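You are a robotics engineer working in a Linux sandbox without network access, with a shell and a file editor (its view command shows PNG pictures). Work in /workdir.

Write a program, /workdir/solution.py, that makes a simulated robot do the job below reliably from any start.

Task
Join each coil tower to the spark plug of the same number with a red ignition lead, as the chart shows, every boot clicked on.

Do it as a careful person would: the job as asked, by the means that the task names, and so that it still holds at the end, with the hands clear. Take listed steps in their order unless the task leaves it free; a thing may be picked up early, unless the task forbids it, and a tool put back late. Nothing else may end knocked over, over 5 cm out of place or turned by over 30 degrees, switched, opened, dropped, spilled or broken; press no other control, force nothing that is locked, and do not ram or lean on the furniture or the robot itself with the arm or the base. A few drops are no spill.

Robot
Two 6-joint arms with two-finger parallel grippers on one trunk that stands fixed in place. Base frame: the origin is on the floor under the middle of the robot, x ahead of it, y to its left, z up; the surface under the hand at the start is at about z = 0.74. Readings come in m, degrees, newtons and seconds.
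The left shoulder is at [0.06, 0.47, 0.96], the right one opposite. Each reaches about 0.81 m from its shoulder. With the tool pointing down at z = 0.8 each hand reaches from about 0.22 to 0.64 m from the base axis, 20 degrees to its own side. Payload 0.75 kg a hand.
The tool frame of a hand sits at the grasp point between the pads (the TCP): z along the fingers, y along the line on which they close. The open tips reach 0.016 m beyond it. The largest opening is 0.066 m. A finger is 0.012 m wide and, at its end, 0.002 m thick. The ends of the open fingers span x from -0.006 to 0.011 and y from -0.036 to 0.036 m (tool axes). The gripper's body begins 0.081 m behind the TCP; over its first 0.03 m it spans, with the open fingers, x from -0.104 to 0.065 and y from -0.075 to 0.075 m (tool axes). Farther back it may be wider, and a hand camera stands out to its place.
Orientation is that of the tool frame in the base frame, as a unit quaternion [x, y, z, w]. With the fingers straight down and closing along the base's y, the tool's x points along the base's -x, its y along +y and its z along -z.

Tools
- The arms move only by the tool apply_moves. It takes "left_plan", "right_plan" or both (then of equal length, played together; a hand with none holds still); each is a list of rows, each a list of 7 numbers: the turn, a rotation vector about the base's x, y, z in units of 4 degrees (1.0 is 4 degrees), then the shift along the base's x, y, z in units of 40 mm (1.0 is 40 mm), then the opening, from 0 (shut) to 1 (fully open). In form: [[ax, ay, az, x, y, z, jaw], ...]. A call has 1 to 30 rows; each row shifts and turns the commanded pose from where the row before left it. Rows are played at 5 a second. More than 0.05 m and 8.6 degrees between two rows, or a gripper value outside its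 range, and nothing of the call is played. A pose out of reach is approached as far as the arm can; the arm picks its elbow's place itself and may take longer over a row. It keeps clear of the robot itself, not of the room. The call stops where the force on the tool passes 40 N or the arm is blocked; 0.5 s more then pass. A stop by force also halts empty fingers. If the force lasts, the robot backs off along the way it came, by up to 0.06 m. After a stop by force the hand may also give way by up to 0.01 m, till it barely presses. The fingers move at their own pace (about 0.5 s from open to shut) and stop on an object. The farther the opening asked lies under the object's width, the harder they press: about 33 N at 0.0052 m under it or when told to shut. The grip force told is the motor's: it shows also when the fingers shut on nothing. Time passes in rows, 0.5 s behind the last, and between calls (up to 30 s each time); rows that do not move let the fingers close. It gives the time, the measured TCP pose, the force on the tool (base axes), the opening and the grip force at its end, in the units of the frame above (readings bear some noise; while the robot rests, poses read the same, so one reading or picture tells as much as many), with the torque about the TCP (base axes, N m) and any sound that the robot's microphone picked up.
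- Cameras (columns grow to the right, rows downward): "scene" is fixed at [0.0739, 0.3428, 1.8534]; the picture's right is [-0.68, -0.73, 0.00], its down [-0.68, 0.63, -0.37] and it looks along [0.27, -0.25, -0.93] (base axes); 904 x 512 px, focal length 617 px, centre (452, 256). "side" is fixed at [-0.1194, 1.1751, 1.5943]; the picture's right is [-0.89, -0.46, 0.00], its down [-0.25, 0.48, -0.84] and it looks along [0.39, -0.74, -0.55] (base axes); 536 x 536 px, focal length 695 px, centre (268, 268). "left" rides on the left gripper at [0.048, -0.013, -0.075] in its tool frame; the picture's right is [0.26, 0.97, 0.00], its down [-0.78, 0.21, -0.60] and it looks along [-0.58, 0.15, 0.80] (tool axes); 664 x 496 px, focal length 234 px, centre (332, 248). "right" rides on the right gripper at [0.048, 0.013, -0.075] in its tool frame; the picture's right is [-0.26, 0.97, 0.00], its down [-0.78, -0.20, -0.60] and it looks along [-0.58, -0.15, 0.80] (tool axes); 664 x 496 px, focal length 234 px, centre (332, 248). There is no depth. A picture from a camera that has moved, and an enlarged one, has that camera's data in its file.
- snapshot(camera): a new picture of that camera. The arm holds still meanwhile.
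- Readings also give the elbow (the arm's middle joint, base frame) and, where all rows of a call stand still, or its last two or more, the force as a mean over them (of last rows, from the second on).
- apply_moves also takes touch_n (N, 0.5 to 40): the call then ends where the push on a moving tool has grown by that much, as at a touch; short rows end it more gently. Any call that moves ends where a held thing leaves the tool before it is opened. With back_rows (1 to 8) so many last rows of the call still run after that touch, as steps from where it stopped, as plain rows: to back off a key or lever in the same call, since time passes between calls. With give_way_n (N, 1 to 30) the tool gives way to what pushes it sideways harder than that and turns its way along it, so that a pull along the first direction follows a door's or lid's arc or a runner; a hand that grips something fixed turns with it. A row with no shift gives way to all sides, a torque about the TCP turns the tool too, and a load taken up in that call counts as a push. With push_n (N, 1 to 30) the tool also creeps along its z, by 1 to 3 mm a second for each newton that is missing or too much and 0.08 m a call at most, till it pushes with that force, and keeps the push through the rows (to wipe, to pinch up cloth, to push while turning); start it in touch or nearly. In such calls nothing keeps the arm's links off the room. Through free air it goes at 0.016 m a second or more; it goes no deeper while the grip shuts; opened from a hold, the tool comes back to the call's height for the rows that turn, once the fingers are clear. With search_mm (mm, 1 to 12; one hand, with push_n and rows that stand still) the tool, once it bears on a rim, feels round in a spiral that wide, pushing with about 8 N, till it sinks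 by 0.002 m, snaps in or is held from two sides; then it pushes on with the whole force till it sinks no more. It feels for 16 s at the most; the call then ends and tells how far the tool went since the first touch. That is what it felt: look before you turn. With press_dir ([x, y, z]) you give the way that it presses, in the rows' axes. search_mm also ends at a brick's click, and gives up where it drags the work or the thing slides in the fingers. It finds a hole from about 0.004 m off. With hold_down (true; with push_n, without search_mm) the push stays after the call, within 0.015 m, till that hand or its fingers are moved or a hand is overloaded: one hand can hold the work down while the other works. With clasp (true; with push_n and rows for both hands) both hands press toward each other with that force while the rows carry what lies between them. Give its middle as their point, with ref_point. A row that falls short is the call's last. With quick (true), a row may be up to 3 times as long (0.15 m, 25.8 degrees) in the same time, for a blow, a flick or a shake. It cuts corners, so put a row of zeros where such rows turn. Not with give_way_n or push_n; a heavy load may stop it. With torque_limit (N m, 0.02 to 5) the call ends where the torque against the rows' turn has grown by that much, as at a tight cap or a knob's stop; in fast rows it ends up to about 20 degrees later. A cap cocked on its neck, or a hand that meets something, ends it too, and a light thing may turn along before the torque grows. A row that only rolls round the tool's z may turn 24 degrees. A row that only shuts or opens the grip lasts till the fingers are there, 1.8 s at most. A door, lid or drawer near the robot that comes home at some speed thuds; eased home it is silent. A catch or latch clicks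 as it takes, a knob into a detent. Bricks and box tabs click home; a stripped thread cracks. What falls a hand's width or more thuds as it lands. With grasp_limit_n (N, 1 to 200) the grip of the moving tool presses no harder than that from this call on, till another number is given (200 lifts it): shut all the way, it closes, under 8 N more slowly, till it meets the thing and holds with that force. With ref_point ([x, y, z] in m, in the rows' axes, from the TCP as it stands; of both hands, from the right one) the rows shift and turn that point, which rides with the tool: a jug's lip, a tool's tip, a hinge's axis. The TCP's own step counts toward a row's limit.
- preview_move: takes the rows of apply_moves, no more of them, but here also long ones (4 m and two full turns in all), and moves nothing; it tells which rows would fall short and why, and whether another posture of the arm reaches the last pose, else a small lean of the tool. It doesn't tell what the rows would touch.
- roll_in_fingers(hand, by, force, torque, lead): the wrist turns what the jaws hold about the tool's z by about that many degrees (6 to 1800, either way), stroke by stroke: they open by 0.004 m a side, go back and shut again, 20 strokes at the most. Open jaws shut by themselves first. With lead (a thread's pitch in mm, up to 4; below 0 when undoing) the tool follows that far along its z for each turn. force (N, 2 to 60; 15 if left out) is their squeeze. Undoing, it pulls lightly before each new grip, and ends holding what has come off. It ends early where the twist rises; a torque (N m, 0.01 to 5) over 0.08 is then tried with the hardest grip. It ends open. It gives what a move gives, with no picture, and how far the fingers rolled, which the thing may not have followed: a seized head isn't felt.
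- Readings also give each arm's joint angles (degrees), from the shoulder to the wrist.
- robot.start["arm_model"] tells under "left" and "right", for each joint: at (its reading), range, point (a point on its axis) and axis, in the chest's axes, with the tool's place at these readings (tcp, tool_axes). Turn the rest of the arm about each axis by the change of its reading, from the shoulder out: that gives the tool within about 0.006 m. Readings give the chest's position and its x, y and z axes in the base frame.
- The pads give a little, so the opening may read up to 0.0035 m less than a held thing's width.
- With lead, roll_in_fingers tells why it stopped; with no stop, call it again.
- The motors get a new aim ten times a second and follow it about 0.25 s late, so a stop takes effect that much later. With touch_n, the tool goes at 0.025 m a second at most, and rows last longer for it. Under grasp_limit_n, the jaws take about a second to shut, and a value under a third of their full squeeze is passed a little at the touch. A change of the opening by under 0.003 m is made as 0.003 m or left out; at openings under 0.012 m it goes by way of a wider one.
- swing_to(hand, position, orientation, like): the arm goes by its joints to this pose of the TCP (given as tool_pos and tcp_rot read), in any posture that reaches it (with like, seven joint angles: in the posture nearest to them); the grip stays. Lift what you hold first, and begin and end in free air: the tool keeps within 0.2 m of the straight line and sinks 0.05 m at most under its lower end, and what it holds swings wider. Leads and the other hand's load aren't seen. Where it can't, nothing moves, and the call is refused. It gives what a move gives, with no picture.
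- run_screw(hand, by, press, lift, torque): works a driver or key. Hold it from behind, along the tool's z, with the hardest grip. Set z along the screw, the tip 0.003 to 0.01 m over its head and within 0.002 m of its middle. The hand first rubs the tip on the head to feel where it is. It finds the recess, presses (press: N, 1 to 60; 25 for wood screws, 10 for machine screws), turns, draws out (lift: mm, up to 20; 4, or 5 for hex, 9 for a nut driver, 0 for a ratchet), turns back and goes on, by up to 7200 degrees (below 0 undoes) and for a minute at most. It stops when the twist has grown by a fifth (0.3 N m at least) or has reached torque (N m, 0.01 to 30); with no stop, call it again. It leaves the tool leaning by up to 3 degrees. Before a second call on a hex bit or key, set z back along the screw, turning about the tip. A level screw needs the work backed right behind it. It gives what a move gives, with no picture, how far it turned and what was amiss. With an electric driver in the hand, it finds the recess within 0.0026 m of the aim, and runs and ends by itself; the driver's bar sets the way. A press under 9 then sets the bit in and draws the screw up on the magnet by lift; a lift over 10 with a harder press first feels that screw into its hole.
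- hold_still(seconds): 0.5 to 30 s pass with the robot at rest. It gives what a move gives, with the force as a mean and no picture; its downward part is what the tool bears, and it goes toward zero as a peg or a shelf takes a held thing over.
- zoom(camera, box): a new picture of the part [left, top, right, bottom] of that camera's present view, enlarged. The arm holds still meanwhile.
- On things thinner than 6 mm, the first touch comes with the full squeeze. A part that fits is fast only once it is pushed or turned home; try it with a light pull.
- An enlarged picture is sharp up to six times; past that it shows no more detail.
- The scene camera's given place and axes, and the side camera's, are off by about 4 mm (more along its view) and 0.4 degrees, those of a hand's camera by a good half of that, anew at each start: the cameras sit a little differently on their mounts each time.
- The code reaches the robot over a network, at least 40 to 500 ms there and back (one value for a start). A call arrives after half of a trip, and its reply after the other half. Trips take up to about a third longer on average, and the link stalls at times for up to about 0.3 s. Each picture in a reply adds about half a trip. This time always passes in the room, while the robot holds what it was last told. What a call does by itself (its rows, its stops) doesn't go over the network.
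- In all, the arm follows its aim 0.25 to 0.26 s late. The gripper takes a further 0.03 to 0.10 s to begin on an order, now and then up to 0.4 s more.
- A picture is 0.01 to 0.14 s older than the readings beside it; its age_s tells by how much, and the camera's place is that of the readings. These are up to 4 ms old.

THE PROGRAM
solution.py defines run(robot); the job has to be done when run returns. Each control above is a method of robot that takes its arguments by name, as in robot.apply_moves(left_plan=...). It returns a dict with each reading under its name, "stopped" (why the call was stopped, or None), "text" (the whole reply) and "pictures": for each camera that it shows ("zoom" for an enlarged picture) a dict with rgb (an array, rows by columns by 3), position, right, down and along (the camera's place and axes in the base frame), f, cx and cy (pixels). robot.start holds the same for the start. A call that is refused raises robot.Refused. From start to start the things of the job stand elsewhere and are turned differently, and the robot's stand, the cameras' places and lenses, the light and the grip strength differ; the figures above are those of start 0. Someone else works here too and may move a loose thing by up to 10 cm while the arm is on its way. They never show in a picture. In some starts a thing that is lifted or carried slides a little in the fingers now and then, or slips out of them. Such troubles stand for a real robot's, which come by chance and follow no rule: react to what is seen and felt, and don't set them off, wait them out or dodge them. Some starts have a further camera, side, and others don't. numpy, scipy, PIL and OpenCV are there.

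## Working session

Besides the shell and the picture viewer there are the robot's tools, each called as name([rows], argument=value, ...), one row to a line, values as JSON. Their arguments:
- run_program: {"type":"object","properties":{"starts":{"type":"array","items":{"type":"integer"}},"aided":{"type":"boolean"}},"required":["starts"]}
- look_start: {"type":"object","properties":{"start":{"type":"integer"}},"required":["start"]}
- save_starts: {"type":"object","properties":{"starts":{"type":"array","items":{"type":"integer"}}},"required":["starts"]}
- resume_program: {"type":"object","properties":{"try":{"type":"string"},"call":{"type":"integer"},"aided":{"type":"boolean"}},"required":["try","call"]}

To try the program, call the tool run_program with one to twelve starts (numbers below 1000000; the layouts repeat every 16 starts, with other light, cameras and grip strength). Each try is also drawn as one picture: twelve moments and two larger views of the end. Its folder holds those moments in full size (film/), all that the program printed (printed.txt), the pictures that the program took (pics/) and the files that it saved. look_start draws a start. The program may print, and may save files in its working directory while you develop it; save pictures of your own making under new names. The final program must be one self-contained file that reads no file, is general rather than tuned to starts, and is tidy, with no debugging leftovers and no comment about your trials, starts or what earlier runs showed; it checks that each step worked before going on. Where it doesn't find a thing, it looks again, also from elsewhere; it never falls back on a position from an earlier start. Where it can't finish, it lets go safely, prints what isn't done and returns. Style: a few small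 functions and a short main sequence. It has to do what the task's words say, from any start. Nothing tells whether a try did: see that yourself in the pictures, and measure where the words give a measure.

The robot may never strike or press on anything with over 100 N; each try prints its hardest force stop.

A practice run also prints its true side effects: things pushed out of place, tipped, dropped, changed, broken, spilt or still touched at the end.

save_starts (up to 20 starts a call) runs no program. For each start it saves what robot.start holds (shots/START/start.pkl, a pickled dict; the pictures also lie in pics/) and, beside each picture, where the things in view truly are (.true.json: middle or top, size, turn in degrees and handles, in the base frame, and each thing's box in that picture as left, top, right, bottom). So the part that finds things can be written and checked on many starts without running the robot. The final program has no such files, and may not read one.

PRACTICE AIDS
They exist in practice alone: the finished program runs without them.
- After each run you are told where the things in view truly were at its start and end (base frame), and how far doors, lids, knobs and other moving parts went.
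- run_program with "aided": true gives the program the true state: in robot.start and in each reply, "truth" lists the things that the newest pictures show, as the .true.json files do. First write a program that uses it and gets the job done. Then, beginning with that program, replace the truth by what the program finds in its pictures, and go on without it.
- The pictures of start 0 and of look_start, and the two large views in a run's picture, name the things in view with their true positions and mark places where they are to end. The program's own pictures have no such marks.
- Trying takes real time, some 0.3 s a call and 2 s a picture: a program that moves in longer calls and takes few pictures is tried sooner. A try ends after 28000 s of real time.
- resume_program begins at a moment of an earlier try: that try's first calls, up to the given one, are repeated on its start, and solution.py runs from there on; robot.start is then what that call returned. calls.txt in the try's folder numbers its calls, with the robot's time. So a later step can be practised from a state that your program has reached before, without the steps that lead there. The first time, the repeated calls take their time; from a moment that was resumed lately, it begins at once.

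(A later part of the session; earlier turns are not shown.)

```bash
cd /workdir && cat src/60_plan.py && cat dev/logger.py dev/full.py dev/lib.py dev/replay.py
```

```text
# ---------------------------------------------------------------- planning

def filled(*spans):
    return np.array(list(product(*[np.linspace(low, high, 2 + int((high - low) / 12)) for low, high in spans]))) * MM


FINGERS = [filled((-2 - up / 3, 8 + up / 5), (-17 - 0.42 * up, 17 + 0.42 * up), (14 - up, 14 - up)) for up in range(0, 61, 12)]
GRIPPER = np.concatenate(FINGERS + [filled((-22, 25), (-42, 42), (-68, -46)), filled((-22, 22), (-75, 75), (-100, -68)),
                                    filled((-104, -55), (-23, 23), (-150, -98)), filled((35, 65), (-25, 25), (-95, -70))])
RIG_BOXES = [[(24, 110), (-205, 205), (-60, -41)], [(84, 500), (-205, 205), (-60, 72)], [(52, 84), (-195, -10), (-60, 46)],
             [(28, 84), (20, 190), (-60, 51)], [(-2, 52), (-176, 171), (-60, 6)]]
STAND = np.array([0.18, 0, 0.835])
TRAILING_DISTANCE, STUB, MISS_COST = 0.19, 0.035, 2
DICE = np.random.default_rng(0)

# An errand is to seat a boot on its post or, with a wish, to lay it near that place.
Errand = namedtuple("Errand", "boot post wish cost", defaults=[None, 0])
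# held is the boot's pose in the tool's frame; back is how far behind the boot's end its lead is taken.
Grasp = namedtuple("Grasp", "hand errand tool held back seats")


def chance(idle):
    """Noise on a cost, so that other ways get their turn after some steps without progress."""
    return DICE.normal(0, 0.1 * np.clip(idle - 1, 0, 4))


def hover_pose(tool):
    return frame([0, 0, 0.055] + 0.015 * unit(tool[:3, 0] * [1, 1, 0])) @ tool


def can_take(hand, rig, tool, margin):
    """Whether a hand can take a pose and keep clear of the rig, its boots and the robot's stand."""
    if not (0.22 < hand.stretch(tool) < REACH + 0.01 - margin and abs(hand.twist(tool)) < 150 and hand.wrist_bend(tool) > 7):
        return False
    boxes = np.array(RIG_BOXES + [[(-35, 30), (post.y - 10, post.y + 10), (-60, 10)] for post in rig.posts if post.booted]) * MM
    points = place(tool, GRIPPER)
    local = place(inv(rig.pose), points)
    apart = np.maximum(boxes[:, None, :, 0] - local, local - boxes[:, None, :, 1]).clip(0)
    return min(norm(apart, axis=-1).min(), (points - STAND)[:, ::2].max(1).min()) > margin


def trailing_yaw(way):
    """How far a boot is turned ahead on a way to the left, so that its lead trails and stays on the table."""
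    return 40 * np.clip(way / 0.2, -1, 1)


def flat(pose):
    return np.r_[pose[:2, 3], np.radians(yaw_of(pose[:3, 0]))]


def boot_spots(view, boot):
    """Yields (cost, spot, distance from the mouth) for places on a boot where the fingers might close."""
    for cost, hold in ((0, boot.kind.hold), (0.3, boot.kind.hold + 0.01)):
        spot = ahead(boot.pose, -hold)
        beside = view.at(view.layers, laid(lattice((-8, 0, 8), (-20, -17, -14, 14, 17, 20)), flat(spot)[None]))
        across = view.at(view.layers, laid(lattice(range(-10, 11, 4), [0]), flat(spot)[None]))
        yield cost + 2 * (1 - beside[..., GREEN_SHARE].mean()) + 2 * across[..., RED_SHARE].mean(), spot, hold


def lead_spots(view, boot, reach):
    """The same for places on the boot's lead, up to so far back. The stub next to the boot is stiff enough to carry it."""
    paths, _ = deque(view.follow(boot, reach + 0.05), maxlen=1).pop()
    for index in range(3, int(reach / STEP) + 1, 2):
        (x, y, _), way, back = paths[0, index], paths[0, index - 2, :2] - paths[0, index + 2, :2], index * STEP
        spot = frame([x, y, TABLE + 0.009], heading(yaw_of(way)))
        beside = view.at(view.layers, laid(lattice((-8, 0, 8), (-24, -19, -14, -9, 9, 14, 19, 24)), flat(spot)[None]))
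        doubt = view.at(view.toll, paths[:1, :index + 3, :2]).mean()
        yield 1 + (back > STUB) + 4 * back + 8 * (1 - beside[..., GREEN_SHARE].mean()) + 4 * doubt, spot, boot.kind.length + back


def grasps(hands, errand, spots, idle):
    """Yields (cost, grasp) for the ways to take a boot at some spots. Those that can seat it come cheaper."""
    for (cost, spot, hold), hand, flip, pitch, roll in product(
            spots, hands, (0, 180), (PITCH, FAR_PITCH, 10, 0, -15), (0, -10, 10, -22, 22, -33, 33)):
        tool = grasp_pose(spot @ frame(axes=heading(flip)), pitch, roll)
        held, back = ahead(inv(grasp_pose(frame(axes=heading(flip)), pitch)), hold), max(0, hold - errand.boot.kind.length)
        straight = errand.wish is None and hand in errand.post.hands and not back and not flip and pitch >= 10
        lean = errand.post.lean(hand, held) / MOST_LEAN if straight else np.inf
        cost += 0.3 * lean ** 4 if lean <= 1 else 1.1 + 0.4 * min(idle, 2)
        cost += flip / 400 + abs(pitch - (0 if flip else PITCH)) / 60 + abs(roll) / 100 + (roll / 30) ** 2
        yield errand.cost + cost + chance(idle), Grasp(hand, errand, tool, held, back, lean <= 1)


def best_grasp(rig, options):
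    """The cheapest grasp that its hand can get at, or None. Each earlier miss at its place makes a grasp dearer."""
    def price(option):
        return option[0] + MISS_COST * sum(norm(option[1].tool[:3, 3] - miss) < 0.02 for miss in rig.misses)

    for cost, grasp in sorted(options, key=price):
        if can_take(grasp.hand, rig, grasp.tool, 0.006) and can_take(grasp.hand, rig, hover_pose(grasp.tool), 0.003):
            note("grasp", cost, grasp)  # DEV
            return grasp
    return None


def choose_place(rig, view, grasp, anchor, idle):
    """The tool's pose for laying a boot where it lies free and a hand that serves its post can take it up.
    anchor is the post that holds the lead's other end, if any."""
    (boot, post, wish, _), giver = grasp.errand, grasp.hand
    kind, old = boot.kind, boot.pose[:2, 3]
    if grasp.back and wish is None:
        wish = place(post.pose, [-0.06, 0, 0])
    taker = giver if wish is not None or giver in post.hands else post.hands[0]
    points = np.array(list(product(np.arange(0.27, 0.5, 0.015), np.arange(-0.51, 0.52, 0.015))))
    if grasp.back > STUB:
        way = unit(old - points)
        spots = np.c_[points + way * (grasp.back + kind.length), np.arctan2(way[:, 1], way[:, 0])]
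        costs = 10 * (grasp.back + kind.length + 0.06 - norm(old - points, axis=1)).clip(0) + 0.5 * np.abs(spots[:, 2])
    else:
        spots = np.c_[np.repeat(points + [kind.hold, 0], 7, 0), np.tile(np.radians(np.arange(-45, 46, 15)), len(points))]
        points = np.repeat(points, 7, 0)
        costs = 0.5 * np.abs(spots[:, 2] - np.radians(trailing_yaw(spots[:, 1] - old[1]))) + 8 * (0.44 - spots[:, 0]).clip(0)
    for width, weight in ((24, 5), (40, 1.5)):
        ground = laid(lattice(np.linspace(-kind.length / MM - 5, 10, 12), np.linspace(-width, width, 13)), spots)
        costs += weight * (1 - view.at(view.layers, ground)[..., GREEN_SHARE].mean(1))
    costs += 0.5 * norm(spots[:, :2] - old, axis=1) if wish is None else 10 * norm(spots[:, :2] - wish[:2], axis=1)
    costs += 20 * (0.08 - view.at(view.table, spots[:, None, :2])[:, 0]).clip(0)
    if anchor:
        costs += 100 * (norm(points - anchor.pose[:2, 3], axis=1) - 0.7 * LEAD_LENGTH).clip(0)
    fallback = None
    for x, y, yaw in spots[np.argsort(costs + [0.3 * chance(idle) for _ in costs])]:
        pose = frame([x, y, TABLE + kind.radius], heading(np.degrees(yaw)))
        tools = (leaning(pose, lean, grasp.held) for lean in (0, -12, 12, -24, 24))
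        tool = next((tool for tool in tools if can_take(giver, rig, tool, 0.015)), None)
        if tool is not None and can_take(taker, rig, pose @ inv(usual_hold(kind)), 0.025):
            return tool
        fallback = tool if fallback is None else fallback
    if fallback is None:
        raise Trouble("there is no room to lay the boot down")
    return fallback


def effort(boot, post):
    """How hard it is to bring a boot to a post; over 1 where it has to change hands."""
    tool = boot.pose @ inv(usual_hold(boot.kind, FAR_PITCH))
    return min((hand.stretch(tool) > REACH) + post.distance(hand) ** 4 for hand in post.hands)


def rank_leads(rig, view, idle):
    """The loose leads in their order, each with its pair of posts. The pairs are shared out so that few boots have
    to change hands; those that do go early, while the table is free, but no lead is laid over loose boots."""
    pairs = rig.open_pairs()
    leads = view.leads(len(pairs))
    if not leads:
        raise Trouble("no loose boot is to be seen")
    places = [[rig.local(boot.pose)[1] for boot in lead] for lead in leads]
    efforts = np.array([[sum(effort(boot, pair[boot.kind.name]) for boot in lead) for pair in pairs] for lead in leads])
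    options = []
    for row, column in zip(*linear_sum_assignment(efforts * [[1 + 0.1 * abs(np.mean(ys))] for ys in places])):
        span = places[row] + [(post.y + 70 * post.kind.side) * MM for post in pairs[column].values()]
        covered = sum(min(span) < y < max(span) for other, ys in enumerate(places) if other != row for y in ys)
        urgency = efforts[row, column] - 2 * covered - abs(np.mean(places[row])) + 1.5 * chance(idle)
        options.append((urgency, leads[row], pairs[column]))
    note("leads", options, places)  # DEV
    return [option[1:] for option in sorted(options, key=lambda option: -option[0])]


def first_errands(rig, lead, pair):
    """What may be done next with a loose lead. The boot that has to cross over goes first, unless seating it would
    drag the other under a seated lead: then it is left well to one side of the other's post while that is served.
    A boot that is hard to get at is drawn out by the other."""
    side = np.sign(sum(rig.local(boot.pose)[1] for boot in lead))
    errands = [Errand(boot, pair[boot.kind.name]) for boot in sorted(lead, key=lambda boot: side * boot.kind.side)]
    if len(errands) == 1:
        return errands
    far, near = errands
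    if any(post.booted and side * (post.y - far.post.y) * MM > TRAILING_DISTANCE for post in rig.posts):
        outside = side * (rig.local(far.boot.pose)[1] - near.post.y * MM)
        if outside < -0.07 or (outside > TRAILING_DISTANCE and near.post.hands[0] in far.post.hands):
            errands.reverse()
        elif near.post.hands[0] in far.post.hands:
            errands[0] = far._replace(wish=place(near.post.pose, [-0.05, -0.14 * side, 0]))
    first, other = errands
    return [first, other._replace(wish=other.boot.pose[:3, 3] + [-0.12, 0.04 * side, 0], cost=1.2)]


import pickle, time
np.set_printoptions(precision=4, suppress=True, linewidth=200)
class Logged:
    def __init__(s, robot):
        s.r, s.start, s.Refused, s.log = robot, robot.start, robot.Refused, []
    def __getattr__(s, name):
        def call(**kw):
            r = getattr(s.r, name)(**kw)
            s.log.append((name, kw, {k: v for k, v in r.items() if k != 'pictures'}))
            if r.get('stopped'): print('STOP', len(s.log), r['stopped'])
            return r
        return call
    def save(s): pickle.dump((s.log, {k: v for k, v in s.start.items() if k != 'pictures'}), open('log.pkl', 'wb'))
def ypr(T):
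    e = Rotation.from_matrix(T[:3, :3]).as_euler('ZXY', degrees=True); return np.round([e[0], -e[2], e[1]], 1)
def show(h, tag=''):
    print(tag, len(h.robot.log), h.name, 't', h.reply['time_s'], h.pose[:3, 3], ypr(h.pose @ DOWN), 'F', h.reading('force'), 'w', h.opening, h.reading('joint angles'))
def dump(im, name): cv2.imwrite(name, im)
def draw(parts,T,pic,hid=None,im=None,gamma=.7):
    if im is None: im=np.ascontiguousarray((255*(pic.rgb/255)**gamma).astype(np.uint8)[:,:,::-1])
    e=outline(parts,T,pic,hid)
    if len(e.points):
        t,w=match(e,T,pic,pic.blurred(.8),3);J,m=misfit(T,pic,e,t)
        for q,a,b in zip(pic.pixels(place(T,e.points[:,:3])),w,m): cv2.circle(im,tuple(np.round(q).astype(int)),1,(0,255,255) if a>.3 and abs(b)<1.2 else (255,0,255),-1)
    return im
def run(robot):
    robot = Logged(robot)
    try: experiment(robot)
    finally: robot.save()
N = [0]
def rel(A, B):
    D = inv(A) @ B; return f'{np.round(D[:3, 3] * 1000, 1)} {ypr(D)}'
def dbg(im, tag):
    N[0] += 1; cv2.imwrite(f'd{N[0]:03d}_{tag}.jpg', im); return N[0]
def note(what, *a):
    if what == 'sight':
        spot, fit, pic, hid, rig, h = a; P = inv(rig.pose) @ spot
        print('sight', dbg(draw(rig.shape(), fit.pose, pic, hid), 'sight'), h.name[0], round(P[1, 3] * 1000), round(fit.share, 2), rel(rig.pose @ P, fit.pose @ P), np.round(np.degrees(h.offsets[:7]), 1))
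    elif what == 'digits': print('sight digits', np.round(a[0].ratings, 2))
    else: note2(what, *a)
def paint(o):
    L = o.layers; grid = np.mgrid[:520, :1040].transpose(1, 2, 0) * CELL + CORNER; im = np.zeros((520, 1040, 3), np.uint8)
    for p, h in o.views[::-1]:
        px = p.pixels(np.dstack([grid, np.full(grid.shape[:2], LEAD_LEVEL)])); m = p.holds(px, -1); im[m] = sample(p.rgb, px)[m][:, ::-1]
    c = lambda p: tuple(int(v) for v in np.round((np.asarray(p)[:2] - CORNER) / CELL)[::-1])
    for b in o.boots: cv2.arrowedLine(im, c(place(b.pose, [-b.kind.length, 0, 0])), c(b.pose[:3, 3]), (255, 255, 0) if b.kind is GREY else (0, 255, 255), 1)
    return im, c
def crop(im): return np.ascontiguousarray(im[::-1, ::-1][130:500, 120:-120])
S = {'boots': []}
def note2(what, *a):
    if what == 'boot': S['boots'].append(f'{a[0].name[0]}{a[2].max():.2f}')
    if what == 'view':
        view, robot = a; im, c = paint(view)
        print('\nVIEW', dbg(crop(im), 'view'), 'call', len(robot.log), 't', robot.log[-1][2].get('time_s'), ' '.join(S['boots']), 'views', len(view.views), 'chk', *S.get('chk', [])); S['boots'] = []; S['chk'] = []
    if what == 'partner':
        view, ends, other, costs, totals = a; im, c = paint(view)
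        n = 0
        for i, e in enumerate(ends if other else []):
            j = np.argmin(totals[:-1]) if i == 0 else costs[i].argmin()
            cv2.polylines(im, [np.array([c(q) for q in view.dev[id(e), j]])], False, (255, 255, 255) if i == 0 else (255, 0, 0), 1)
            if i == 0: n = (len(view.dev[id(e), j]) - 1) * STEP
        print('partner', dbg(crop(im), 'partner'), np.round(costs[0], 1), 'totals', np.round(np.array(totals) - min(totals), 1), 'len', round(n, 3))
    if what == 'check' and (a[0].booted or a[1] > .2): S.setdefault('chk', []).append(f"{'+' if a[0].booted else '-'}{a[1]:.2f}")
    if what == 'grasp':
        S['cost'] = a[0]
    if what == 'goal':
        g, post, goal = a; B = goal @ g.held
        print('grasp', g.hand.name[0], post, 'c', round(S.get('cost', 0), 1), f'back {g.back:.2f}' if g.back else '', '' if g.errand.wish is None else f'wish {np.round(g.errand.wish[:2], 2)}', np.round(g.errand.boot.pose[:2, 3], 2), ypr(g.tool @ DOWN).round(), 'SEAT' if g.seats else f'LAY {np.round(B[:2, 3], 2)} {ypr(B)[0]}')
    if what == 'leads':
        print('partner leads', *[f"{u:.1f}:#{p['tower'].number}{np.round(ys, 2)}" for (u, l, p), ys in zip(*a)])
    if what == 'fit':
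        tag, shape, guess, score, fit, pic, hid, extra = a
        print(tag, dbg(draw(shape, fit.pose, pic, hid), tag), round(score, 2), round(fit.share, 2), rel(guess, fit.pose), extra)
    if what == 'pose':
        tag, h, goal = a; print(tag, len(h.robot.log), rel(goal @ DOWN, h.pose @ DOWN) if tag == 'down' else '', 'z', round(h.pose[2, 3], 4), 'w', h.opening, h.reading('force'))
    if what == 'aim':
        rig, post, fit, pic, hid = a; P = frame([0, post.y * MM, 0])
        print('aim', dbg(draw(rig.shape(), fit.pose, pic, hid), 'aim'), post, round(fit.share, 2), rel(rig.pose @ P, fit.pose @ P))
    if what == 'push':
        f, h, post, held = a; B = inv(post.pose) @ h.pose @ held
        print('  push', len(h.robot.log), f, np.round(B[:3, 3] * 1000, 1), ypr(B), h.reading('force'), h.opening, h.reply.get('heard') or '')
def experiment(robot): real_run(robot)
def experiment(robot):
    import sys, io
    out, sys.stdout = sys.stdout, io.StringIO()
    try: real_run(robot)
    finally:
        text, sys.stdout = sys.stdout.getvalue(), out
        open('trace.txt', 'w').write(text)
        keep = [l[:60] for l in text.split('\n') if l and not l.lstrip().startswith(('sight', 'VIEW', 'grasp ', 'lying', 'down', 'lifted', 'held', 'aim', 'push', 'partner'))]
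        print('views', text.count('VIEW'), 'snaps', text.count(' snap'), '|', ' | '.join(keep[-12:]))
        import re
        print('snap at', *[m for m in re.findall(r'push \d+ (\d+) .* snap', text)], '| held by tail', text.count('PRESS_ON'))
_press_on = press_on
def press_on(post): print('PRESS_ON', post); _press_on(post)
_lay_anew = lay_anew
def lay_anew(rig, view, g): print('TAKE_OFF' if g.errand.post.booted else 'HOIST', g.errand.post); _lay_anew(rig, view, g)
import sys,glob,pickle,json,time; sys.path.insert(0,'/workdir/dev')
exec(''.join(open(f).read() for f in sorted(glob.glob('/workdir/src/*.py'))))
import util
np.set_printoptions(precision=3,suppress=True,linewidth=200)
def bgr(pic,gamma=.7): return np.ascontiguousarray((255*(pic.rgb/255)**gamma).astype(np.uint8)[:,:,::-1])
def draw(parts,T,pic,hid=None,im=None,gamma=.7):
    if im is None: im=bgr(pic,gamma)
    e=outline(parts,T,pic,hid)
    if len(e.points):
        t,w=match(e,T,pic,pic.blurred(.8),3);J,m=misfit(T,pic,e,t)
        for q,a,b in zip(pic.pixels(place(T,e.points[:,:3])),w,m): cv2.circle(im,tuple(np.round(q).astype(int)),1,(0,255,255) if a>.3 and abs(b)<1.2 else (255,0,255),-1)
    return im
def pic(f): return Picture(util.load(f))
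def ypr(T):
    e=Rotation.from_matrix(T[:3,:3]).as_euler('ZXY',degrees=True); return np.array([e[0],-e[2],e[1]])
"""replay(run, hook): runs the run's own program on its recorded replies; hook(ns, robot, what, *a) gets the notes."""
import sys,glob,pickle,os,io,contextlib; sys.path.insert(0,'/workdir/dev'); import util, numpy as np
class Done(Exception): pass
class Fake:
    class Refused(Exception): pass
    def __init__(s, run, last=10**9):
        s.run=glob.glob(f'/workdir/runs/{run}*')[0]; s.full,st=pickle.load(open(s.run+'/log.pkl','rb')); s.log=[]; s.last=min(last,len(s.full))
        s.start=dict(st,pictures=s.pics(0)); s.files=sorted((f for f in glob.glob(s.run+'/pics/*.png') if '/000_' not in f),key=lambda f:int(os.path.basename(f).split('_')[0]))
    def pics(s,i): return {os.path.basename(f)[:-4].split('_',1)[1].split('_')[0]:util.load(f) for f in glob.glob(f'{s.run}/pics/{i:03d}_*.png')}
    def __getattr__(s,name):
        def call(**kw):
            if len(s.log)>=s.last: raise Done
            e=s.full[len(s.log)]; s.log.append(e)
            if e[0]!=name: print('diverged',len(s.log),name,e[0],file=sys.stderr); raise Done
            p={}
            if name in('zoom','snapshot'): p={'zoom' if name=='zoom' else kw['camera']:util.load(s.files.pop(0))}
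            return dict(e[2],pictures=p)
        return call
def replay(run,hook,last=10**9):
    r=Fake(run,last); ns={}; exec(open(r.run+'/solution.py').read(),ns)
    ns['note']=lambda *a: hook(ns,r,*a)
    with contextlib.suppress(Done), contextlib.redirect_stdout(io.StringIO()): ns['real_run'](r)
    return ns,r
```

```bash
cd /workdir && cat src/70_steps.py src/40_rig.py; cat dev/tv.sh; ls runs/034_start119 runs/034_start119/pics | head -150 | tr '\n' ' '
```

```text
# ---------------------------------------------------------------- handling a boot

DRAG_HEIGHT, CARRY_HEIGHT, HANGING_HEIGHT = 0.8, 0.845, 1.33
CLEAR_DEPTH, THREADED = -0.08, 0.0065
LOOSE, LEAD_GRIP = 0.03, 0.0003
MOST_PUSH, MOST_PULL = 44, 20


def red_pixels(picture):
    rgb = picture.blurred(0.8)
    return cv2.blur(np.float32(rgb[..., 1] < 0.7 * rgb[..., 0] - 8), (9, 9)) > 0.05


def find_boot(hand, view, boot):
    """A boot's exact pose, seen from the hand over it, and whether a lead runs over it or close by."""
    shape, half = boot_shape(boot.kind), boot.kind.length / 2
    middle = ahead(boot.pose, -half)
    picture, hidden = hand.look(middle[:3, 3], 1.8)
    leads, found = red_pixels(picture), []
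    for height, pitch in product((0, 0.01, 0.02, 0.03, 0.04), (-14, 0, 14)):
        pose = frame(view.at_level(middle[:3, 3], middle[2, 3] + height), middle[:3, :3] @ heading(0, pitch))
        poses = ahead(pose_grid(pose, 0.012 * np.eye(3)[:2], 2 * MM, range(-15, 16, 5)), half)
        found.append(search(shape, poses, picture, hidden | leads, picture.f / 100, 100))
    found.sort(key=lambda option: -option[1])
    fit = max((refine(shape, pose, [(picture, hidden | leads)], [5 * MM] * 4 + [8, 6], None, (8, 5, 3, 3)) for pose, _ in found[:4]),
              key=lambda fit: fit.share)
    crowded = leads[cover([Part(block((-boot.kind.hold / MM - 12, 0), (-20, 20), (0, 40)), None, "room")], fit.pose, picture)].mean() > 0.02
    note("fit", "lying", shape, boot.pose, found[0][1], fit, picture, hidden | leads, crowded)  # DEV
    if fit.share < 0.55 or found[0][1] < 0.35:
        raise Trouble("the boot is not where it was seen")
    return fit.pose, crowded


def find_held(hand, kind, held):
    """A held boot's exact pose in the tool's frame."""
    shape, guess, pad = boot_shape(kind, hand.opening), hand.pose @ held, place(hand.pose, PAD)
    picture, hidden = hand.look(place(guess, [-kind.length / 2, 0, 0]), 2.5)
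    fits = []
    for angle in range(-18, 19, 6):
        tilted = frame(pad, turn(guess[:3, 1] * np.radians(angle))) @ frame(-pad) @ guess
        poses = pose_grid(tilted, [guess[:3, 0] * 0.014, guess[:3, 2] * 0.008], MM)
        pose, _ = search(shape, poses, picture, hidden, picture.f / 130, 150)
        fits.append(refine(shape, pose, [(picture, hidden)], [4 * MM, MM, 3 * MM, 0.01, 4, 1.5]))
    fit = max(fits, key=lambda fit: fit.share)
    body = cover(shape[:2], fit.pose, picture) & ~hidden
    note("fit", "held", shape, guess, 0, fit, picture, hidden, round((red_pixels(picture) & body).sum() / (1 + body.sum()), 2))  # DEV
    if fit.share < 0.45 or (red_pixels(picture) & body).sum() > 0.3 * body.sum():
        raise Trouble("the boot does not lie right in the fingers")
    return inv(hand.pose) @ fit.pose


def part_leads(hand, tool):
    """Comes down onto a boot with the fingers together and opens them there, to push other leads aside."""
    hand.grip(0.002)
    for height in (0.04, 0.021):
        hand.move(raised(tool, height), 0.008)
    hand.grip(LOOSE)


def grip_boot(rig, view, grasp):
    hand, boot = grasp.hand, grasp.errand.boot
    pose, crowded = find_boot(hand, view, boot)
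    exact = pose @ inv(boot.pose) @ grasp.tool
    tool = exact if can_take(hand, rig, exact, 0) else frame(exact[:3, 3], grasp.tool[:3, :3])
    if not can_take(hand, rig, tool, 0):
        raise Trouble("the boot lies out of the hand's way")
    if crowded:
        part_leads(hand, tool)
    hand.touch_down(tool)
    note("pose", "down", hand, tool)  # DEV
    hand.grip(0)


def grip_lead(rig, grasp):
    """Grips a lead and draws its boot out from under whatever lies over it."""
    hand = grasp.hand
    hand.touch_down(grasp.tool)
    note("pose", "down", hand, grasp.tool)  # DEV
    hand.grip(0)
    out = raised(ahead(hand.pose @ grasp.held, -grasp.errand.boot.kind.length) @ inv(grasp.held), 0.025)
    if can_take(hand, rig, out, 0):
        hand.move(out, 0.008)


def carry_height(grasp):
    return DRAG_HEIGHT if grasp.back > STUB else CARRY_HEIGHT


def pick(rig, view, grasp):
    """Lifts a boot, by itself or by its lead. A place where that fails is remembered."""
    hand = grasp.hand
    rig.misses.append(grasp.tool[:3, 3])
    hand.jaw = LOOSE / FULL_OPENING
    hand.come_over(hover_pose(grasp.tool))
    hand.move(hover_pose(grasp.tool), 0.02)
    if grasp.back:
        grip_lead(rig, grasp)
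    else:
        grip_boot(rig, view, grasp)
    hand.rise(carry_height(grasp))
    note("pose", "lifted", hand, grasp.tool)  # DEV
    thinnest, thickest = (LEAD_GRIP, 0.009) if grasp.back else (0.008, 2 * grasp.errand.boot.kind.radius + 0.002)
    if not thinnest < hand.opening < thickest:
        raise Trouble("the grasp failed")
    rig.misses.pop()


def drawn_back(rig, pose):
    """A pose brought straight back from among the posts or from beside the rig."""
    return frame(rig.pose[:3, 0] * min(0, CLEAR_DEPTH - rig.local(pose)[0])) @ pose


def haul(hand, route):
    for pose in route:
        if norm(hand.reading("force")) > MOST_PULL:
            raise Trouble("the lead is caught")
        hand.move(pose, 0.02)


def carry(rig, grasp, goal, anchored):
    """Takes a boot round the rig's corner and along its front, to a place over a goal."""
    hand, goal = grasp.hand, raised(goal, carry_height(grasp) - goal[2, 3])
    corner = drawn_back(rig, hand.pose)
    way = goal[:3, 3] - corner[:3, 3]
    axes = heading(trailing_yaw(way[1]) - yaw_of((goal @ grasp.held)[:3, 0])) @ goal[:3, :3]
    route = [frame(corner[:3, 3] + share * way, axes) for share in (0.1, 0.7)]
    if anchored or grasp.back or not all(can_take(hand, rig, pose, 0) for pose in route):
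        route = [corner]
    haul(hand, route + [goal])


def hoist(rig, hand, goal):
    """Lifts a lead by its boot till it hangs free of the others, lets it down on the hand's side, and goes to a goal."""
    route = [drawn_back(rig, hand.pose)]
    for share, lift in ((0, 0.2), (0, 0.4), (0.1, 0.6), (0.2, 0.8), (0.3, 1), (1, 1), (1.1, 0.5), (1.1, 0.15)):
        y = route[0][1, 3] + share * (0.35 * hand.side - route[0][1, 3])
        spot = np.array([0.36, y, CARRY_HEIGHT + lift * (HANGING_HEIGHT - CARRY_HEIGHT)])
        route.append(tool_pose(spot, lift * yaw_of(spot - hand.shoulder), PITCH + 50 * lift))
    haul(hand, route + [raised(goal, CARRY_HEIGHT - goal[2, 3])])


def release(hand):
    hand.grip(LOOSE)
    hand.move(hand.pose @ frame([0, 0, -0.045]), 0.01)
    hand.jaw = 1.0


def aim(hand, rig, post, held):
    """Brings a boot close before its post and trims the hand's pose by the view past it."""
    hand.move(frame([0, -0.008 * hand.side, 0]) @ post.tool_for(hand, held, -0.025), 0.008)
    picture, hidden = hand.look(place(post.pose, [0, 0, 0.005]), 2.5)
    hidden |= cover(boot_shape(post.kind), hand.pose @ held, picture, 6)
    fit = refine(rig.shape(), rig.pose, [(picture, hidden)], [3 * MM] * 3 + [0.3] * 3)
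    note("aim", rig, post, fit, picture, hidden)  # DEV
    if fit.share > 0.35:
        hand.trim = hand.error(fit.pose, rig.pose)


def push_home(hand, post, held):
    """Presses a boot along its post ever harder, till it has clicked, has missed the post or slides in the fingers."""
    axis = post.pose[:3, 0]
    depths = [post.depth(hand.pose @ held)] * 2
    with suppress(Trouble):
        for force in np.minimum(np.arange(2, 62, 2), MOST_PUSH):
            last = hand.snapped
            hand.exert((force - 2 * last) * axis, (depths[-1] - depths[-2]) * axis)
            note("push", force, hand, post, held)  # DEV
            depths.append(post.depth(hand.pose @ held))
            if last or (force >= 10 and depths[-1] < THREADED) or depths[-1] > post.kind.seat + 0.004:
                break
            if force > 16 and -hand.reading("force") @ axis < 10:  # the robot has given way
                hand.lead = np.zeros(6)
    post.booted = hand.snapped or post.depth(hand.pose @ held) > THREADED
    with suppress(Trouble):
        hand.exert(0 * axis)
    note("push", 0, hand, post, held)  # DEV


def seat(hand, rig, post, held):
    for _ in range(3):
        hand.trim = np.zeros(6)
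        hand.move(post.tool_for(hand, held, -0.07), 0.01)
        held = find_held(hand, post.kind, held)
        aim(hand, rig, post, held)
        for depth in (-0.012, -0.006, 0, 0.005):
            hand.move(post.tool_for(hand, held, depth), 0.004)
        push_home(hand, post, held)
        if post.booted:
            return
    raise Trouble(f"the boot does not go onto {post}")


def take_on_post(hand, tool):
    """Grips a boot that is on its post."""
    hand.jaw = LOOSE / FULL_OPENING
    hand.come_over(tool @ frame([0, 0, -0.045]))
    for height in (0.045, 0.02, 0.008, 0.001):
        hand.move(tool @ frame([0, 0, -height]), 0.01)
    hand.grip(0)


def press_on(post):
    """Takes a boot that has stuck on its post by the tail, where it cannot slide, and presses it home."""
    hand, held = post.hands[0], ahead(usual_hold(post.kind), post.kind.length - post.kind.hold + 0.003)
    take_on_post(hand, post.tool_for(hand, held, post.kind.seat - 0.007))
    if hand.opening < LEAD_GRIP:
        post.booted = False
        raise Trouble(f"there is no boot on {post}")
    push_home(hand, post, held)
    release(hand)


def pull_off(hand, post, held):
    """Pulls a held boot ever harder, till it pops off its post or slides out of the fingers."""
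    axis, depths = post.pose[:3, 0], [post.depth(hand.pose @ held)] * 2
    for step in range(18):
        hand.exert(-min(4 + 3 * step, 37) * axis, (depths[-1] - depths[-2]) * axis)
        note("push", -step, hand, post, held)  # DEV
        depths.append(post.depth(hand.pose @ held))
        if hand.hears("pop"):
            post.booted = post.clicked = False
            return hand.exert(0 * axis, -0.06 * axis)
        if hand.opening < 0.012:
            break
    hand.exert(0 * axis)
    release(hand)
    raise Trouble(f"the boot does not come off {post}")


def set_down(hand, rig):
    """After a mishap: brings what the hand still holds down to the table, clear of the rig."""
    hand.rise(TABLE + POST_HEIGHT)
    x, y, z = hand.pose[:3, 3]
    hand.move(drawn_back(rig, hand.pose if z < 0.9 else tool_pose([x, y, CARRY_HEIGHT], 0, PITCH)), 0.015)
    hand.touch_down(raised(hand.pose, TABLE + 0.022 - hand.pose[2, 3]))


def withdraw(hand, rig):
    """Leaves a hand empty and parked, whatever it was doing."""
    if hand.jaw == 0 and hand.opening > LEAD_GRIP:
        with suppress(Trouble):
            set_down(hand, rig)
    for _ in range(3):
        with suppress(Trouble):
            if hand.jaw == 0:
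                release(hand)
            return hand.park()


# ---------------------------------------------------------------- the rig

PAD = np.array([3, 0, 8]) * MM
PITCH, FAR_PITCH, MOST_LEAN = 22, 30, 28


def grasp_pose(spot, pitch=PITCH, roll=0):
    """The tool's pose that has a spot on a boot or lead between the finger tips."""
    return spot @ tool_pose((0, 0, 0), 0, pitch, roll) @ frame(-PAD)


def usual_hold(kind, pitch=PITCH):
    """A boot's pose in the tool's frame."""
    return inv(grasp_pose(frame([-kind.hold, 0, 0]), pitch))


def leaning(boot, lean, held):
    """The tool's pose that has a held boot at a pose, rolled about the boot's axis."""
    return boot @ frame(axes=heading(0, 0, lean)) @ inv(held)


class Post:
    """A tower or plug: its pose at the tip, the hands that reach it, and how much its number looks like each digit."""

    def __init__(self, kind, y, rig, hands):
        self.kind, self.y, self.pose = kind, y, rig @ frame([0, y * MM, 0])
        self.seated = ahead(self.pose, kind.seat)
        near, far = sorted(hands, key=self.distance)
        self.hands = [near, far] if self.lean(far, usual_hold(kind, FAR_PITCH)) <= MOST_LEAN else [near]
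        self.ratings = self.number = None
        self.booted = self.clicked = False

    def __str__(self):
        return f"{self.kind.name} {self.number or '?'}"

    def distance(self, hand):
        return norm(hand.shoulder - self.pose[:3, 3])

    def depth(self, boot):
        return place(inv(self.pose), boot[:3, 3])[0]

    def lean(self, hand, held):
        """How far a hand has to lean to press a held boot home."""
        home = ahead(self.pose, self.kind.seat + 0.005)
        return next((lean for lean in range(0, 40, 2)
                     if hand.stretch(leaning(home, -hand.side * lean, held)) < REACH + lean * 0.4 * MM), 40)

    def tool_for(self, hand, held, depth):
        """The tool's pose that has a held boot so deep on the post."""
        return leaning(ahead(self.pose, depth), -hand.side * self.lean(hand, held), held)


class Rig:
    """The coil and the plugs on their stand."""

    def __init__(self):
        self.pose, self.posts, self.resting, self.misses = None, [], {}, []

    def find(self, robot, hands):
        shape, middle = rig_shape({}), frame([0.5, 0, TABLE + POST_HEIGHT])
        poses = pose_grid(middle, [[0.14, 0, 0], [0, 0.2, 0]], 5 * MM, range(-16, 17, 2))
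        for camera in fixed_cameras(robot):
            picture = snapshot(robot, camera)
            pose, score = search(shape, poses, picture, blur=2.5, count=150)
            if score > 0.5:
                self.pose = refine(shape, pose, [(picture, None)], [0.02, 0.02, MM, 0.2, 0.2, 5], None, (4, 3, 2, 2)).pose
                self.posts = [Post(kind, y, self.pose, hands) for kind in KINDS for y in kind.posts]
                return
        raise Trouble("the rig is not to be seen")

    def local(self, pose):
        return place(inv(self.pose), pose[:3, 3])

    def shape(self):
        """The rig with the digits that have been read and the boots that are on."""
        boots = [Part(turned([(-50, 14), (post.kind.seat / MM, 11)], post.y), None, "boots") for post in self.posts if post.booted]
        return rig_shape({post.y: post.number for post in self.posts if post.number}) + boots

    def sight(self, hand, spot, view, wide=False):
        """Learns a hand's offsets from a look at a spot of the rig. A wide look is also tried one post to each side."""
        for shift in ((0, 0, 0), (-0.015, 0.01, 0.01), (-0.01, -0.01, 0.02)):
            hand.move(frame(shift) @ view, 0.02)
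            picture, hidden = hand.look(spot[:3, 3], 1.2 if wide else 2)
            pose, _ = search(self.shape(), swings(picture, 12 if wide else 4.5) @ self.pose, picture, hidden, picture.f / 100)
            fits = []
            for slip in (0, -0.042, 0.042) if wide else (0,):
                start = (fits[0].pose if fits else pose) @ frame([0, slip, 0])
                fits.append(refine(self.shape(), start, [(picture, hidden)], [0.02] * 3 + [5] * 3, None, (16, 12, 8, 5, 3, 3)))
            fit = max(fits, key=lambda fit: fit.share)
            note("sight", spot, fit, picture, hidden, self, hand)  # DEV
            if fit.share > 0.55:
                hand.learn(hand.error(fit.pose, self.pose))
                return pose_grid(fit.pose, 1.5 * MM * fit.pose[:3, 1:3].T, 0.5 * MM), picture, hidden
        raise Trouble(f"the {hand.name} hand does not make out the rig")

    def tour(self, hand):
        """Has a hand look at the whole rig, then at each post that it can reach as its boot will."""
        hand.jaw, hand.offsets, hand.doubt = 1.0, np.zeros(10), OFFSET_DOUBT
        middle = self.pose @ frame([0.03, 0.1 * hand.side, 0])
        view = tool_pose(middle[:3, 3] + [-0.13, 0, 0.14], 0, 15)
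        hand.come_over(view)
        self.sight(hand, middle, view, wide=True)
        for post in sorted((post for post in self.posts if hand in post.hands), key=lambda post: post.distance(hand)):
            held = usual_hold(post.kind, PITCH if hand is post.hands[0] else FAR_PITCH)
            with suppress(Trouble):
                seen = self.sight(hand, post.pose @ frame([0.02, 0, 0.01]), raised(post.tool_for(hand, held, -0.04), 0.012))
                post.ratings = post.ratings + [search([digit_shape(post.kind, post.y, number)], *seen)[1] for number in DIGITS]
                note("digits", post)  # DEV
        hand.park()

    def read(self, hands):
        """Reads the numbers of all posts."""
        for post in self.posts:
            post.ratings = np.zeros(len(DIGITS))
        for hand in hands:
            self.tour(hand)
        if any(post.ratings.max() < 0.5 for post in self.posts):
            raise Trouble("a number is not to be made out")
        for kind in KINDS:
            posts = [post for post in self.posts if post.kind is kind]
            numbers = max(permutations(DIGITS), key=lambda order: sum(post.ratings[n - 1] for post, n in zip(posts, order)))
            for post, number in zip(posts, numbers):
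                post.number = number

    def check(self, robot, hands):
        """Books a click that has been heard, and strikes off the boots in whose place the scene camera sees the table."""
        for hand in hands:
            for post in self.posts:
                post.clicked |= post.booted and hand.snapped
            hand.snapped = False
        picture = snapshot(robot, "scene")
        neutral = colour_layers(picture)[..., NEUTRAL_SHARE].copy()
        for post in self.posts:
            points = place(post.pose, np.array([[(x, 0, 0) for x in (-14, -11, -8)]]) * MM)
            note("check", post, sample(neutral, picture.pixels(points)).mean())  # DEV
            if sample(neutral, picture.pixels(points)).mean() < 0.3:
                post.booted = post.clicked = False

    def open_pairs(self):
        """The towers and plugs of like number that are not yet joined."""
        pairs = [{post.kind.name: post for post in self.posts if post.number == number} for number in DIGITS]
        return [pair for pair in pairs if not all(post.booted for post in pair.values())]
#!/bin/sh
# one line per view
/workdir/dev/tr.sh $1 110 | grep -v "^down\|^aim\|^held\|^lying" | sed -E 's/^lifted [0-9]+ z [0-9.]+ (w [0-9.]+).*/\1/; s/ [tp][01]\.[0-9]+//g' | awk '{printf "%s ; ", $0} END{print ""}' | sed 's/VIEW/\nV/g' | cut -c1-${2:-240}
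runs/034_start119: calls.txt d001_sight.jpg d002_sight.jpg d003_sight.jpg d004_sight.jpg d005_sight.jpg d006_sight.jpg d007_sight.jpg d008_sight.jpg d009_sight.jpg d010_sight.jpg d011_sight.jpg d012_sight.jpg d013_sight.jpg d014_sight.jpg d015_sight.jpg d016_view.jpg d017_lying.jpg d018_view.jpg d019_lying.jpg d020_held.jpg d021_aim.jpg d022_view.jpg d023_partner.jpg d024_lying.jpg d025_held.jpg d026_aim.jpg d027_view.jpg d028_lying.jpg d029_held.jpg d030_aim.jpg d031_view.jpg d032_partner.jpg d033_lying.jpg d034_held.jpg d035_aim.jpg d036_view.jpg d037_lying.jpg d038_view.jpg d039_lying.jpg d040_held.jpg d041_aim.jpg d042_view.jpg d043_partner.jpg d044_lying.jpg d045_held.jpg d046_aim.jpg d047_view.jpg d048_lying.jpg d049_view.jpg d050_lying.jpg d051_held.jpg d052_aim.jpg d053_view.jpg d054_partner.jpg d055_lying.jpg d056_held.jpg d057_aim.jpg film film.png log.pkl pics printed.txt solution.py trace.txt  runs/034_start119/pics: 000_left.json 000_left.png 000_right.json 000_right.png 000_scene.json 000_scene.png 000_side.json 000_side.png 003_scene.json 003_scene.png 004_scene.json 004_scene.png 005_scene.json 005_scene.png 008_zoom.json 008_zoom.png 011_zoom.json 011_zoom.png 013_zoom.json 013_zoom.png 015_zoom.json 015_zoom.png 018_zoom.json 018_zoom.png 020_zoom.json 020_zoom.png 022_zoom.json 022_zoom.png 029_zoom.json 029_zoom.png 031_zoom.json 031_zoom.png 034_zoom.json 034_zoom.png 036_zoom.json 036_zoom.png 038_zoom.json 038_zoom.png 041_zoom.json 041_zoom.png 043_zoom.json 043_zoom.png 045_zoom.json 045_zoom.png 049_scene.json 049_scene.png 050_zoom.json 050_zoom.png 051_zoom.json 051_zoom.png 052_zoom.json 052_zoom.png 053_zoom.json 053_zoom.png 057_zoom.json 057_zoom.png 078_scene.json 078_scene.png 079_zoom.json 079_zoom.png 080_zoom.json 080_zoom.png 081_zoom.json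 081_zoom.png 082_zoom.json 082_zoom.png 086_zoom.json 086_zoom.png 103_zoom.json 103_zoom.png 105_zoom.json 105_zoom.png 137_scene.json 137_scene.png 138_zoom.json 138_zoom.png 139_zoom.json 139_zoom.png 140_zoom.json 140_zoom.png 141_zoom.json 141_zoom.png 
```

```bash
cd /workdir && python3 - <<'E'
import cv2,numpy as np
a=cv2.imread('runs/034_start119/d022_view.jpg');b=cv2.imread('runs/034_start119/d023_partner.jpg')
print(a.shape)
cv2.imwrite('pics/m.png',cv2.resize(np.vstack([a,b]),None,fx=1.6,fy=1.6,interpolation=cv2.INTER_CUBIC))
E
sed -n 1,80p src/10_vision.py; grep -h "^partner [0-9]" runs/034_start119/trace.txt
```

```text
(370, 800, 3)
# ---------------------------------------------------------------- geometry

def turn(vector):
    """Rotation matrix of a rotation vector."""
    return cv2.Rodrigues(np.asarray(vector, float))[0]


def turn_of(matrix):
    """Rotation vector of a rotation matrix."""
    return Rotation.from_matrix(matrix).as_rotvec()


def frame(position=(0, 0, 0), axes=np.eye(3)):
    pose = np.eye(4)
    pose[:3, :3], pose[:3, 3] = axes, position
    return pose


def heading(yaw, pitch=0.0, roll=0.0):
    """Axes whose x points along yaw, raised by pitch, and rolled about itself (degrees)."""
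    return Rotation.from_euler("ZXY", [yaw, roll, -pitch], degrees=True).as_matrix()


def yaw_of(vector):
    return np.degrees(np.arctan2(vector[1], vector[0]))


def place(pose, points):
    return np.asarray(points, float) @ pose[:3, :3].T + pose[:3, 3]


def gap(pose, goal):
    """The shift and the turn, in base axes, that take a pose to a goal."""
    return np.r_[goal[:3, 3] - pose[:3, 3], turn_of(goal[:3, :3] @ pose[:3, :3].T)]


def moved(pose, way):
    return frame(pose[:3, 3] + way[:3], turn(way[3:]) @ pose[:3, :3])


def unit(vector):
    return vector / np.maximum(norm(vector, axis=-1, keepdims=True), 1e-12)


class Picture:
    """A picture with the pose and lens of its camera; pixel centres lie at whole numbers."""

    def __init__(self, data):
        self.rgb = data["rgb"].astype(np.float32)
        self.size = np.array(self.rgb.shape[1::-1])
        self.f, self.centre = data["f"], np.array([data["cx"], data["cy"]]) - 0.5
        axes = np.column_stack([data["right"], data["down"], data["along"]])
        self.pose = frame(data["position"], Rotation.from_matrix(axes).as_matrix())

    def local(self, points):
        return (np.asarray(points) - self.pose[:3, 3]) @ self.pose[:3, :3]

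    def pixels(self, points):
        local = self.local(points)
        return self.centre + self.f * local[..., :2] / np.maximum(local[..., 2:], 1e-4)

    def holds(self, pixels, margin=0):
        return ((pixels >= margin) & (pixels <= self.size - 1 - margin)).all(-1)

    def blurred(self, sigma):
        return cv2.GaussianBlur(self.rgb, (0, 0), sigma)


def sample(image, pixels):
    """The image's values at a two-dimensional array of pixel positions."""
    return cv2.remap(image, pixels.astype(np.float32), None, cv2.INTER_LINEAR, borderMode=cv2.BORDER_REPLICATE)


# ---------------------------------------------------------------- fitting outlines to pictures

# A part is a convex solid or a flat polygon. Its cue lists the changes of colour that may be
# met on leaving it; a part without a cue only hides others. Later parts hide earlier ones.
Part = namedtuple("Part", "points cue name flat", defaults=[False])
Edges = namedtuple("Edges", "points normals cues names")
Fit = namedtuple("Fit", "pose share spread")
partner 23 [ 3.8  3.7 62.1 75.8] totals [ 0.   4.2 74.6 90.1 56.2] len 0.48
partner 32 [ 4.  60.7 45.6] totals [ 0.  74.7 57.8 56. ] len 0.51
partner 43 [ 3.6 45.5] totals [ 0.  60.1 56.4] len 0.504
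partner 54 [3.4] totals [ 0.  56.6] len 0.504
```

View /workdir/pics/m.png

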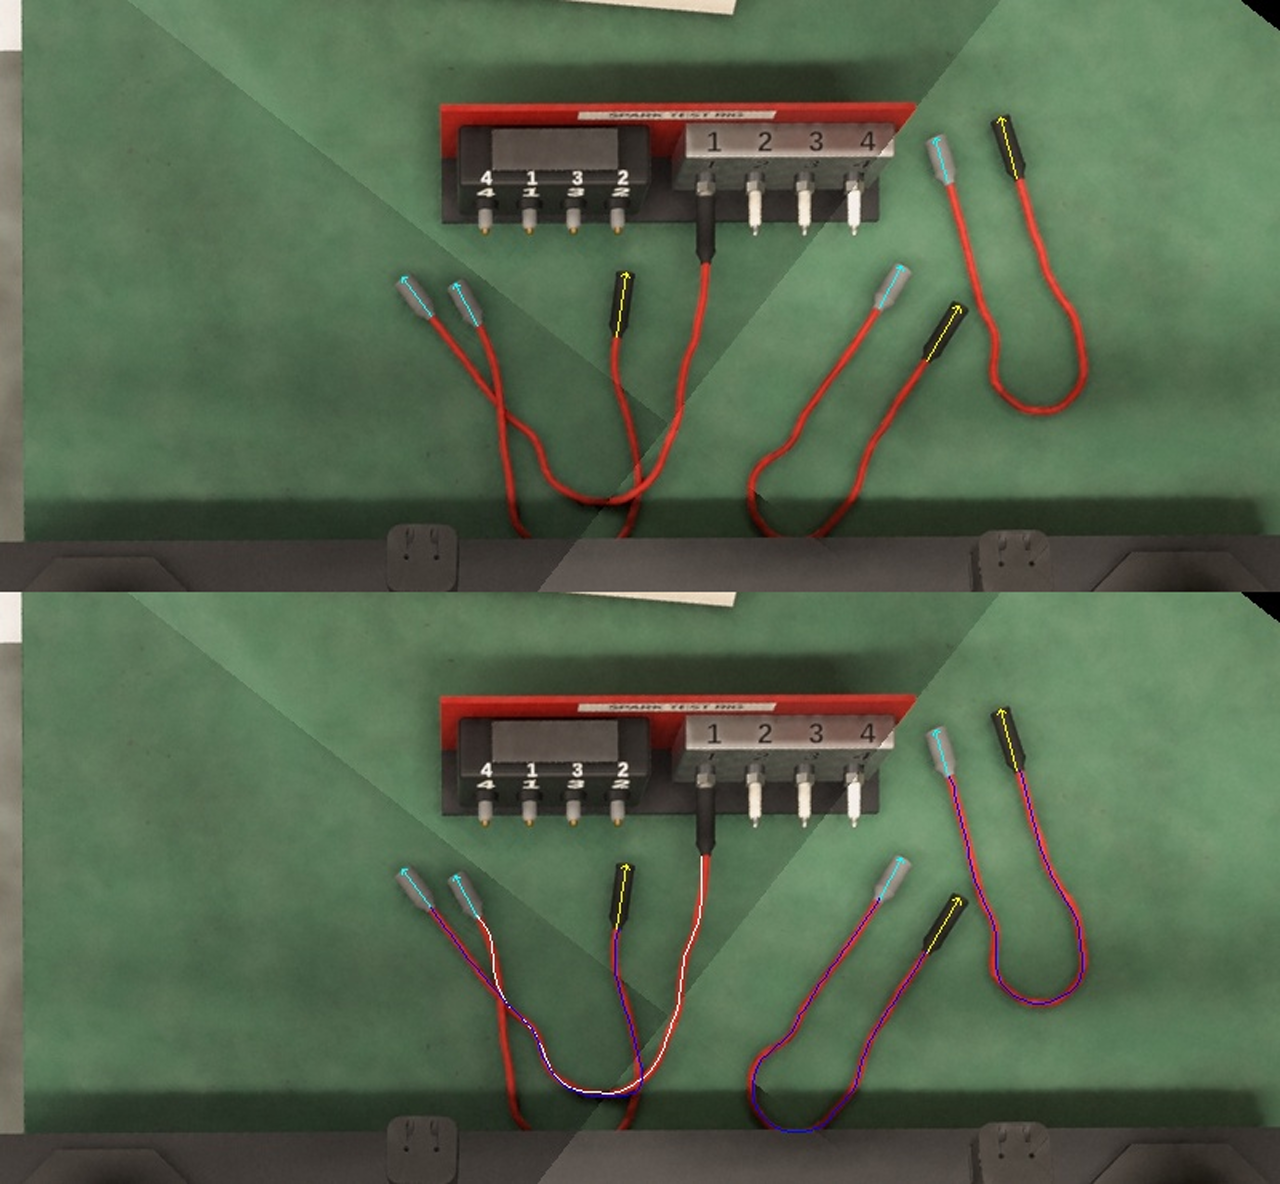

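```bash
cd /workdir && cat dev/strip.py; python3 - <<'E'
import cv2,numpy as np,glob
def v(r,n):
    a=cv2.imread(glob.glob(f'runs/{r}/d{n:03d}_*.jpg')[0])[50:,100:750].copy(); cv2.putText(a,f'{r} {n}',(5,15),0,.5,(255,255,255)); return a
def views(r,upto,k):
    ns=sorted(int(f.split('/d')[1][:3]) for f in glob.glob(f'runs/{r}/d*_view.jpg')); ns=[n for n in ns if n<upto][-k:]
    ims=[v(r,n) for n in ns]; return np.hstack([np.zeros_like(ims[0])]*(k-len(ims))+ims)
cv2.imwrite('pics/m.png',np.vstack([views(*c,3) for c in [('034_start119',23),('034_start134',32),('034_start113',19),('034_start135',25)]]))
E
```

```text
import sys,glob; sys.path.insert(0,'/workdir/dev'); import util,cv2,numpy as np
n=int(sys.argv[1]); ims=[]
for r in sys.argv[2:]:
    for f in sorted(glob.glob(f'/workdir/runs/{r}*/d*_view.jpg')):
        im=np.ascontiguousarray(cv2.imread(f)[40:360,90:-90]); cv2.putText(im,r.split('start')[-1]+':'+f[-12:-9].lstrip('0'),(4,32),0,1.2,(0,255,255),2); ims.append(im)
    while len(ims)%n: ims.append(ims[0]*0)
util.montage(ims,'/workdir/pics/m.png',n,1900//n)
```

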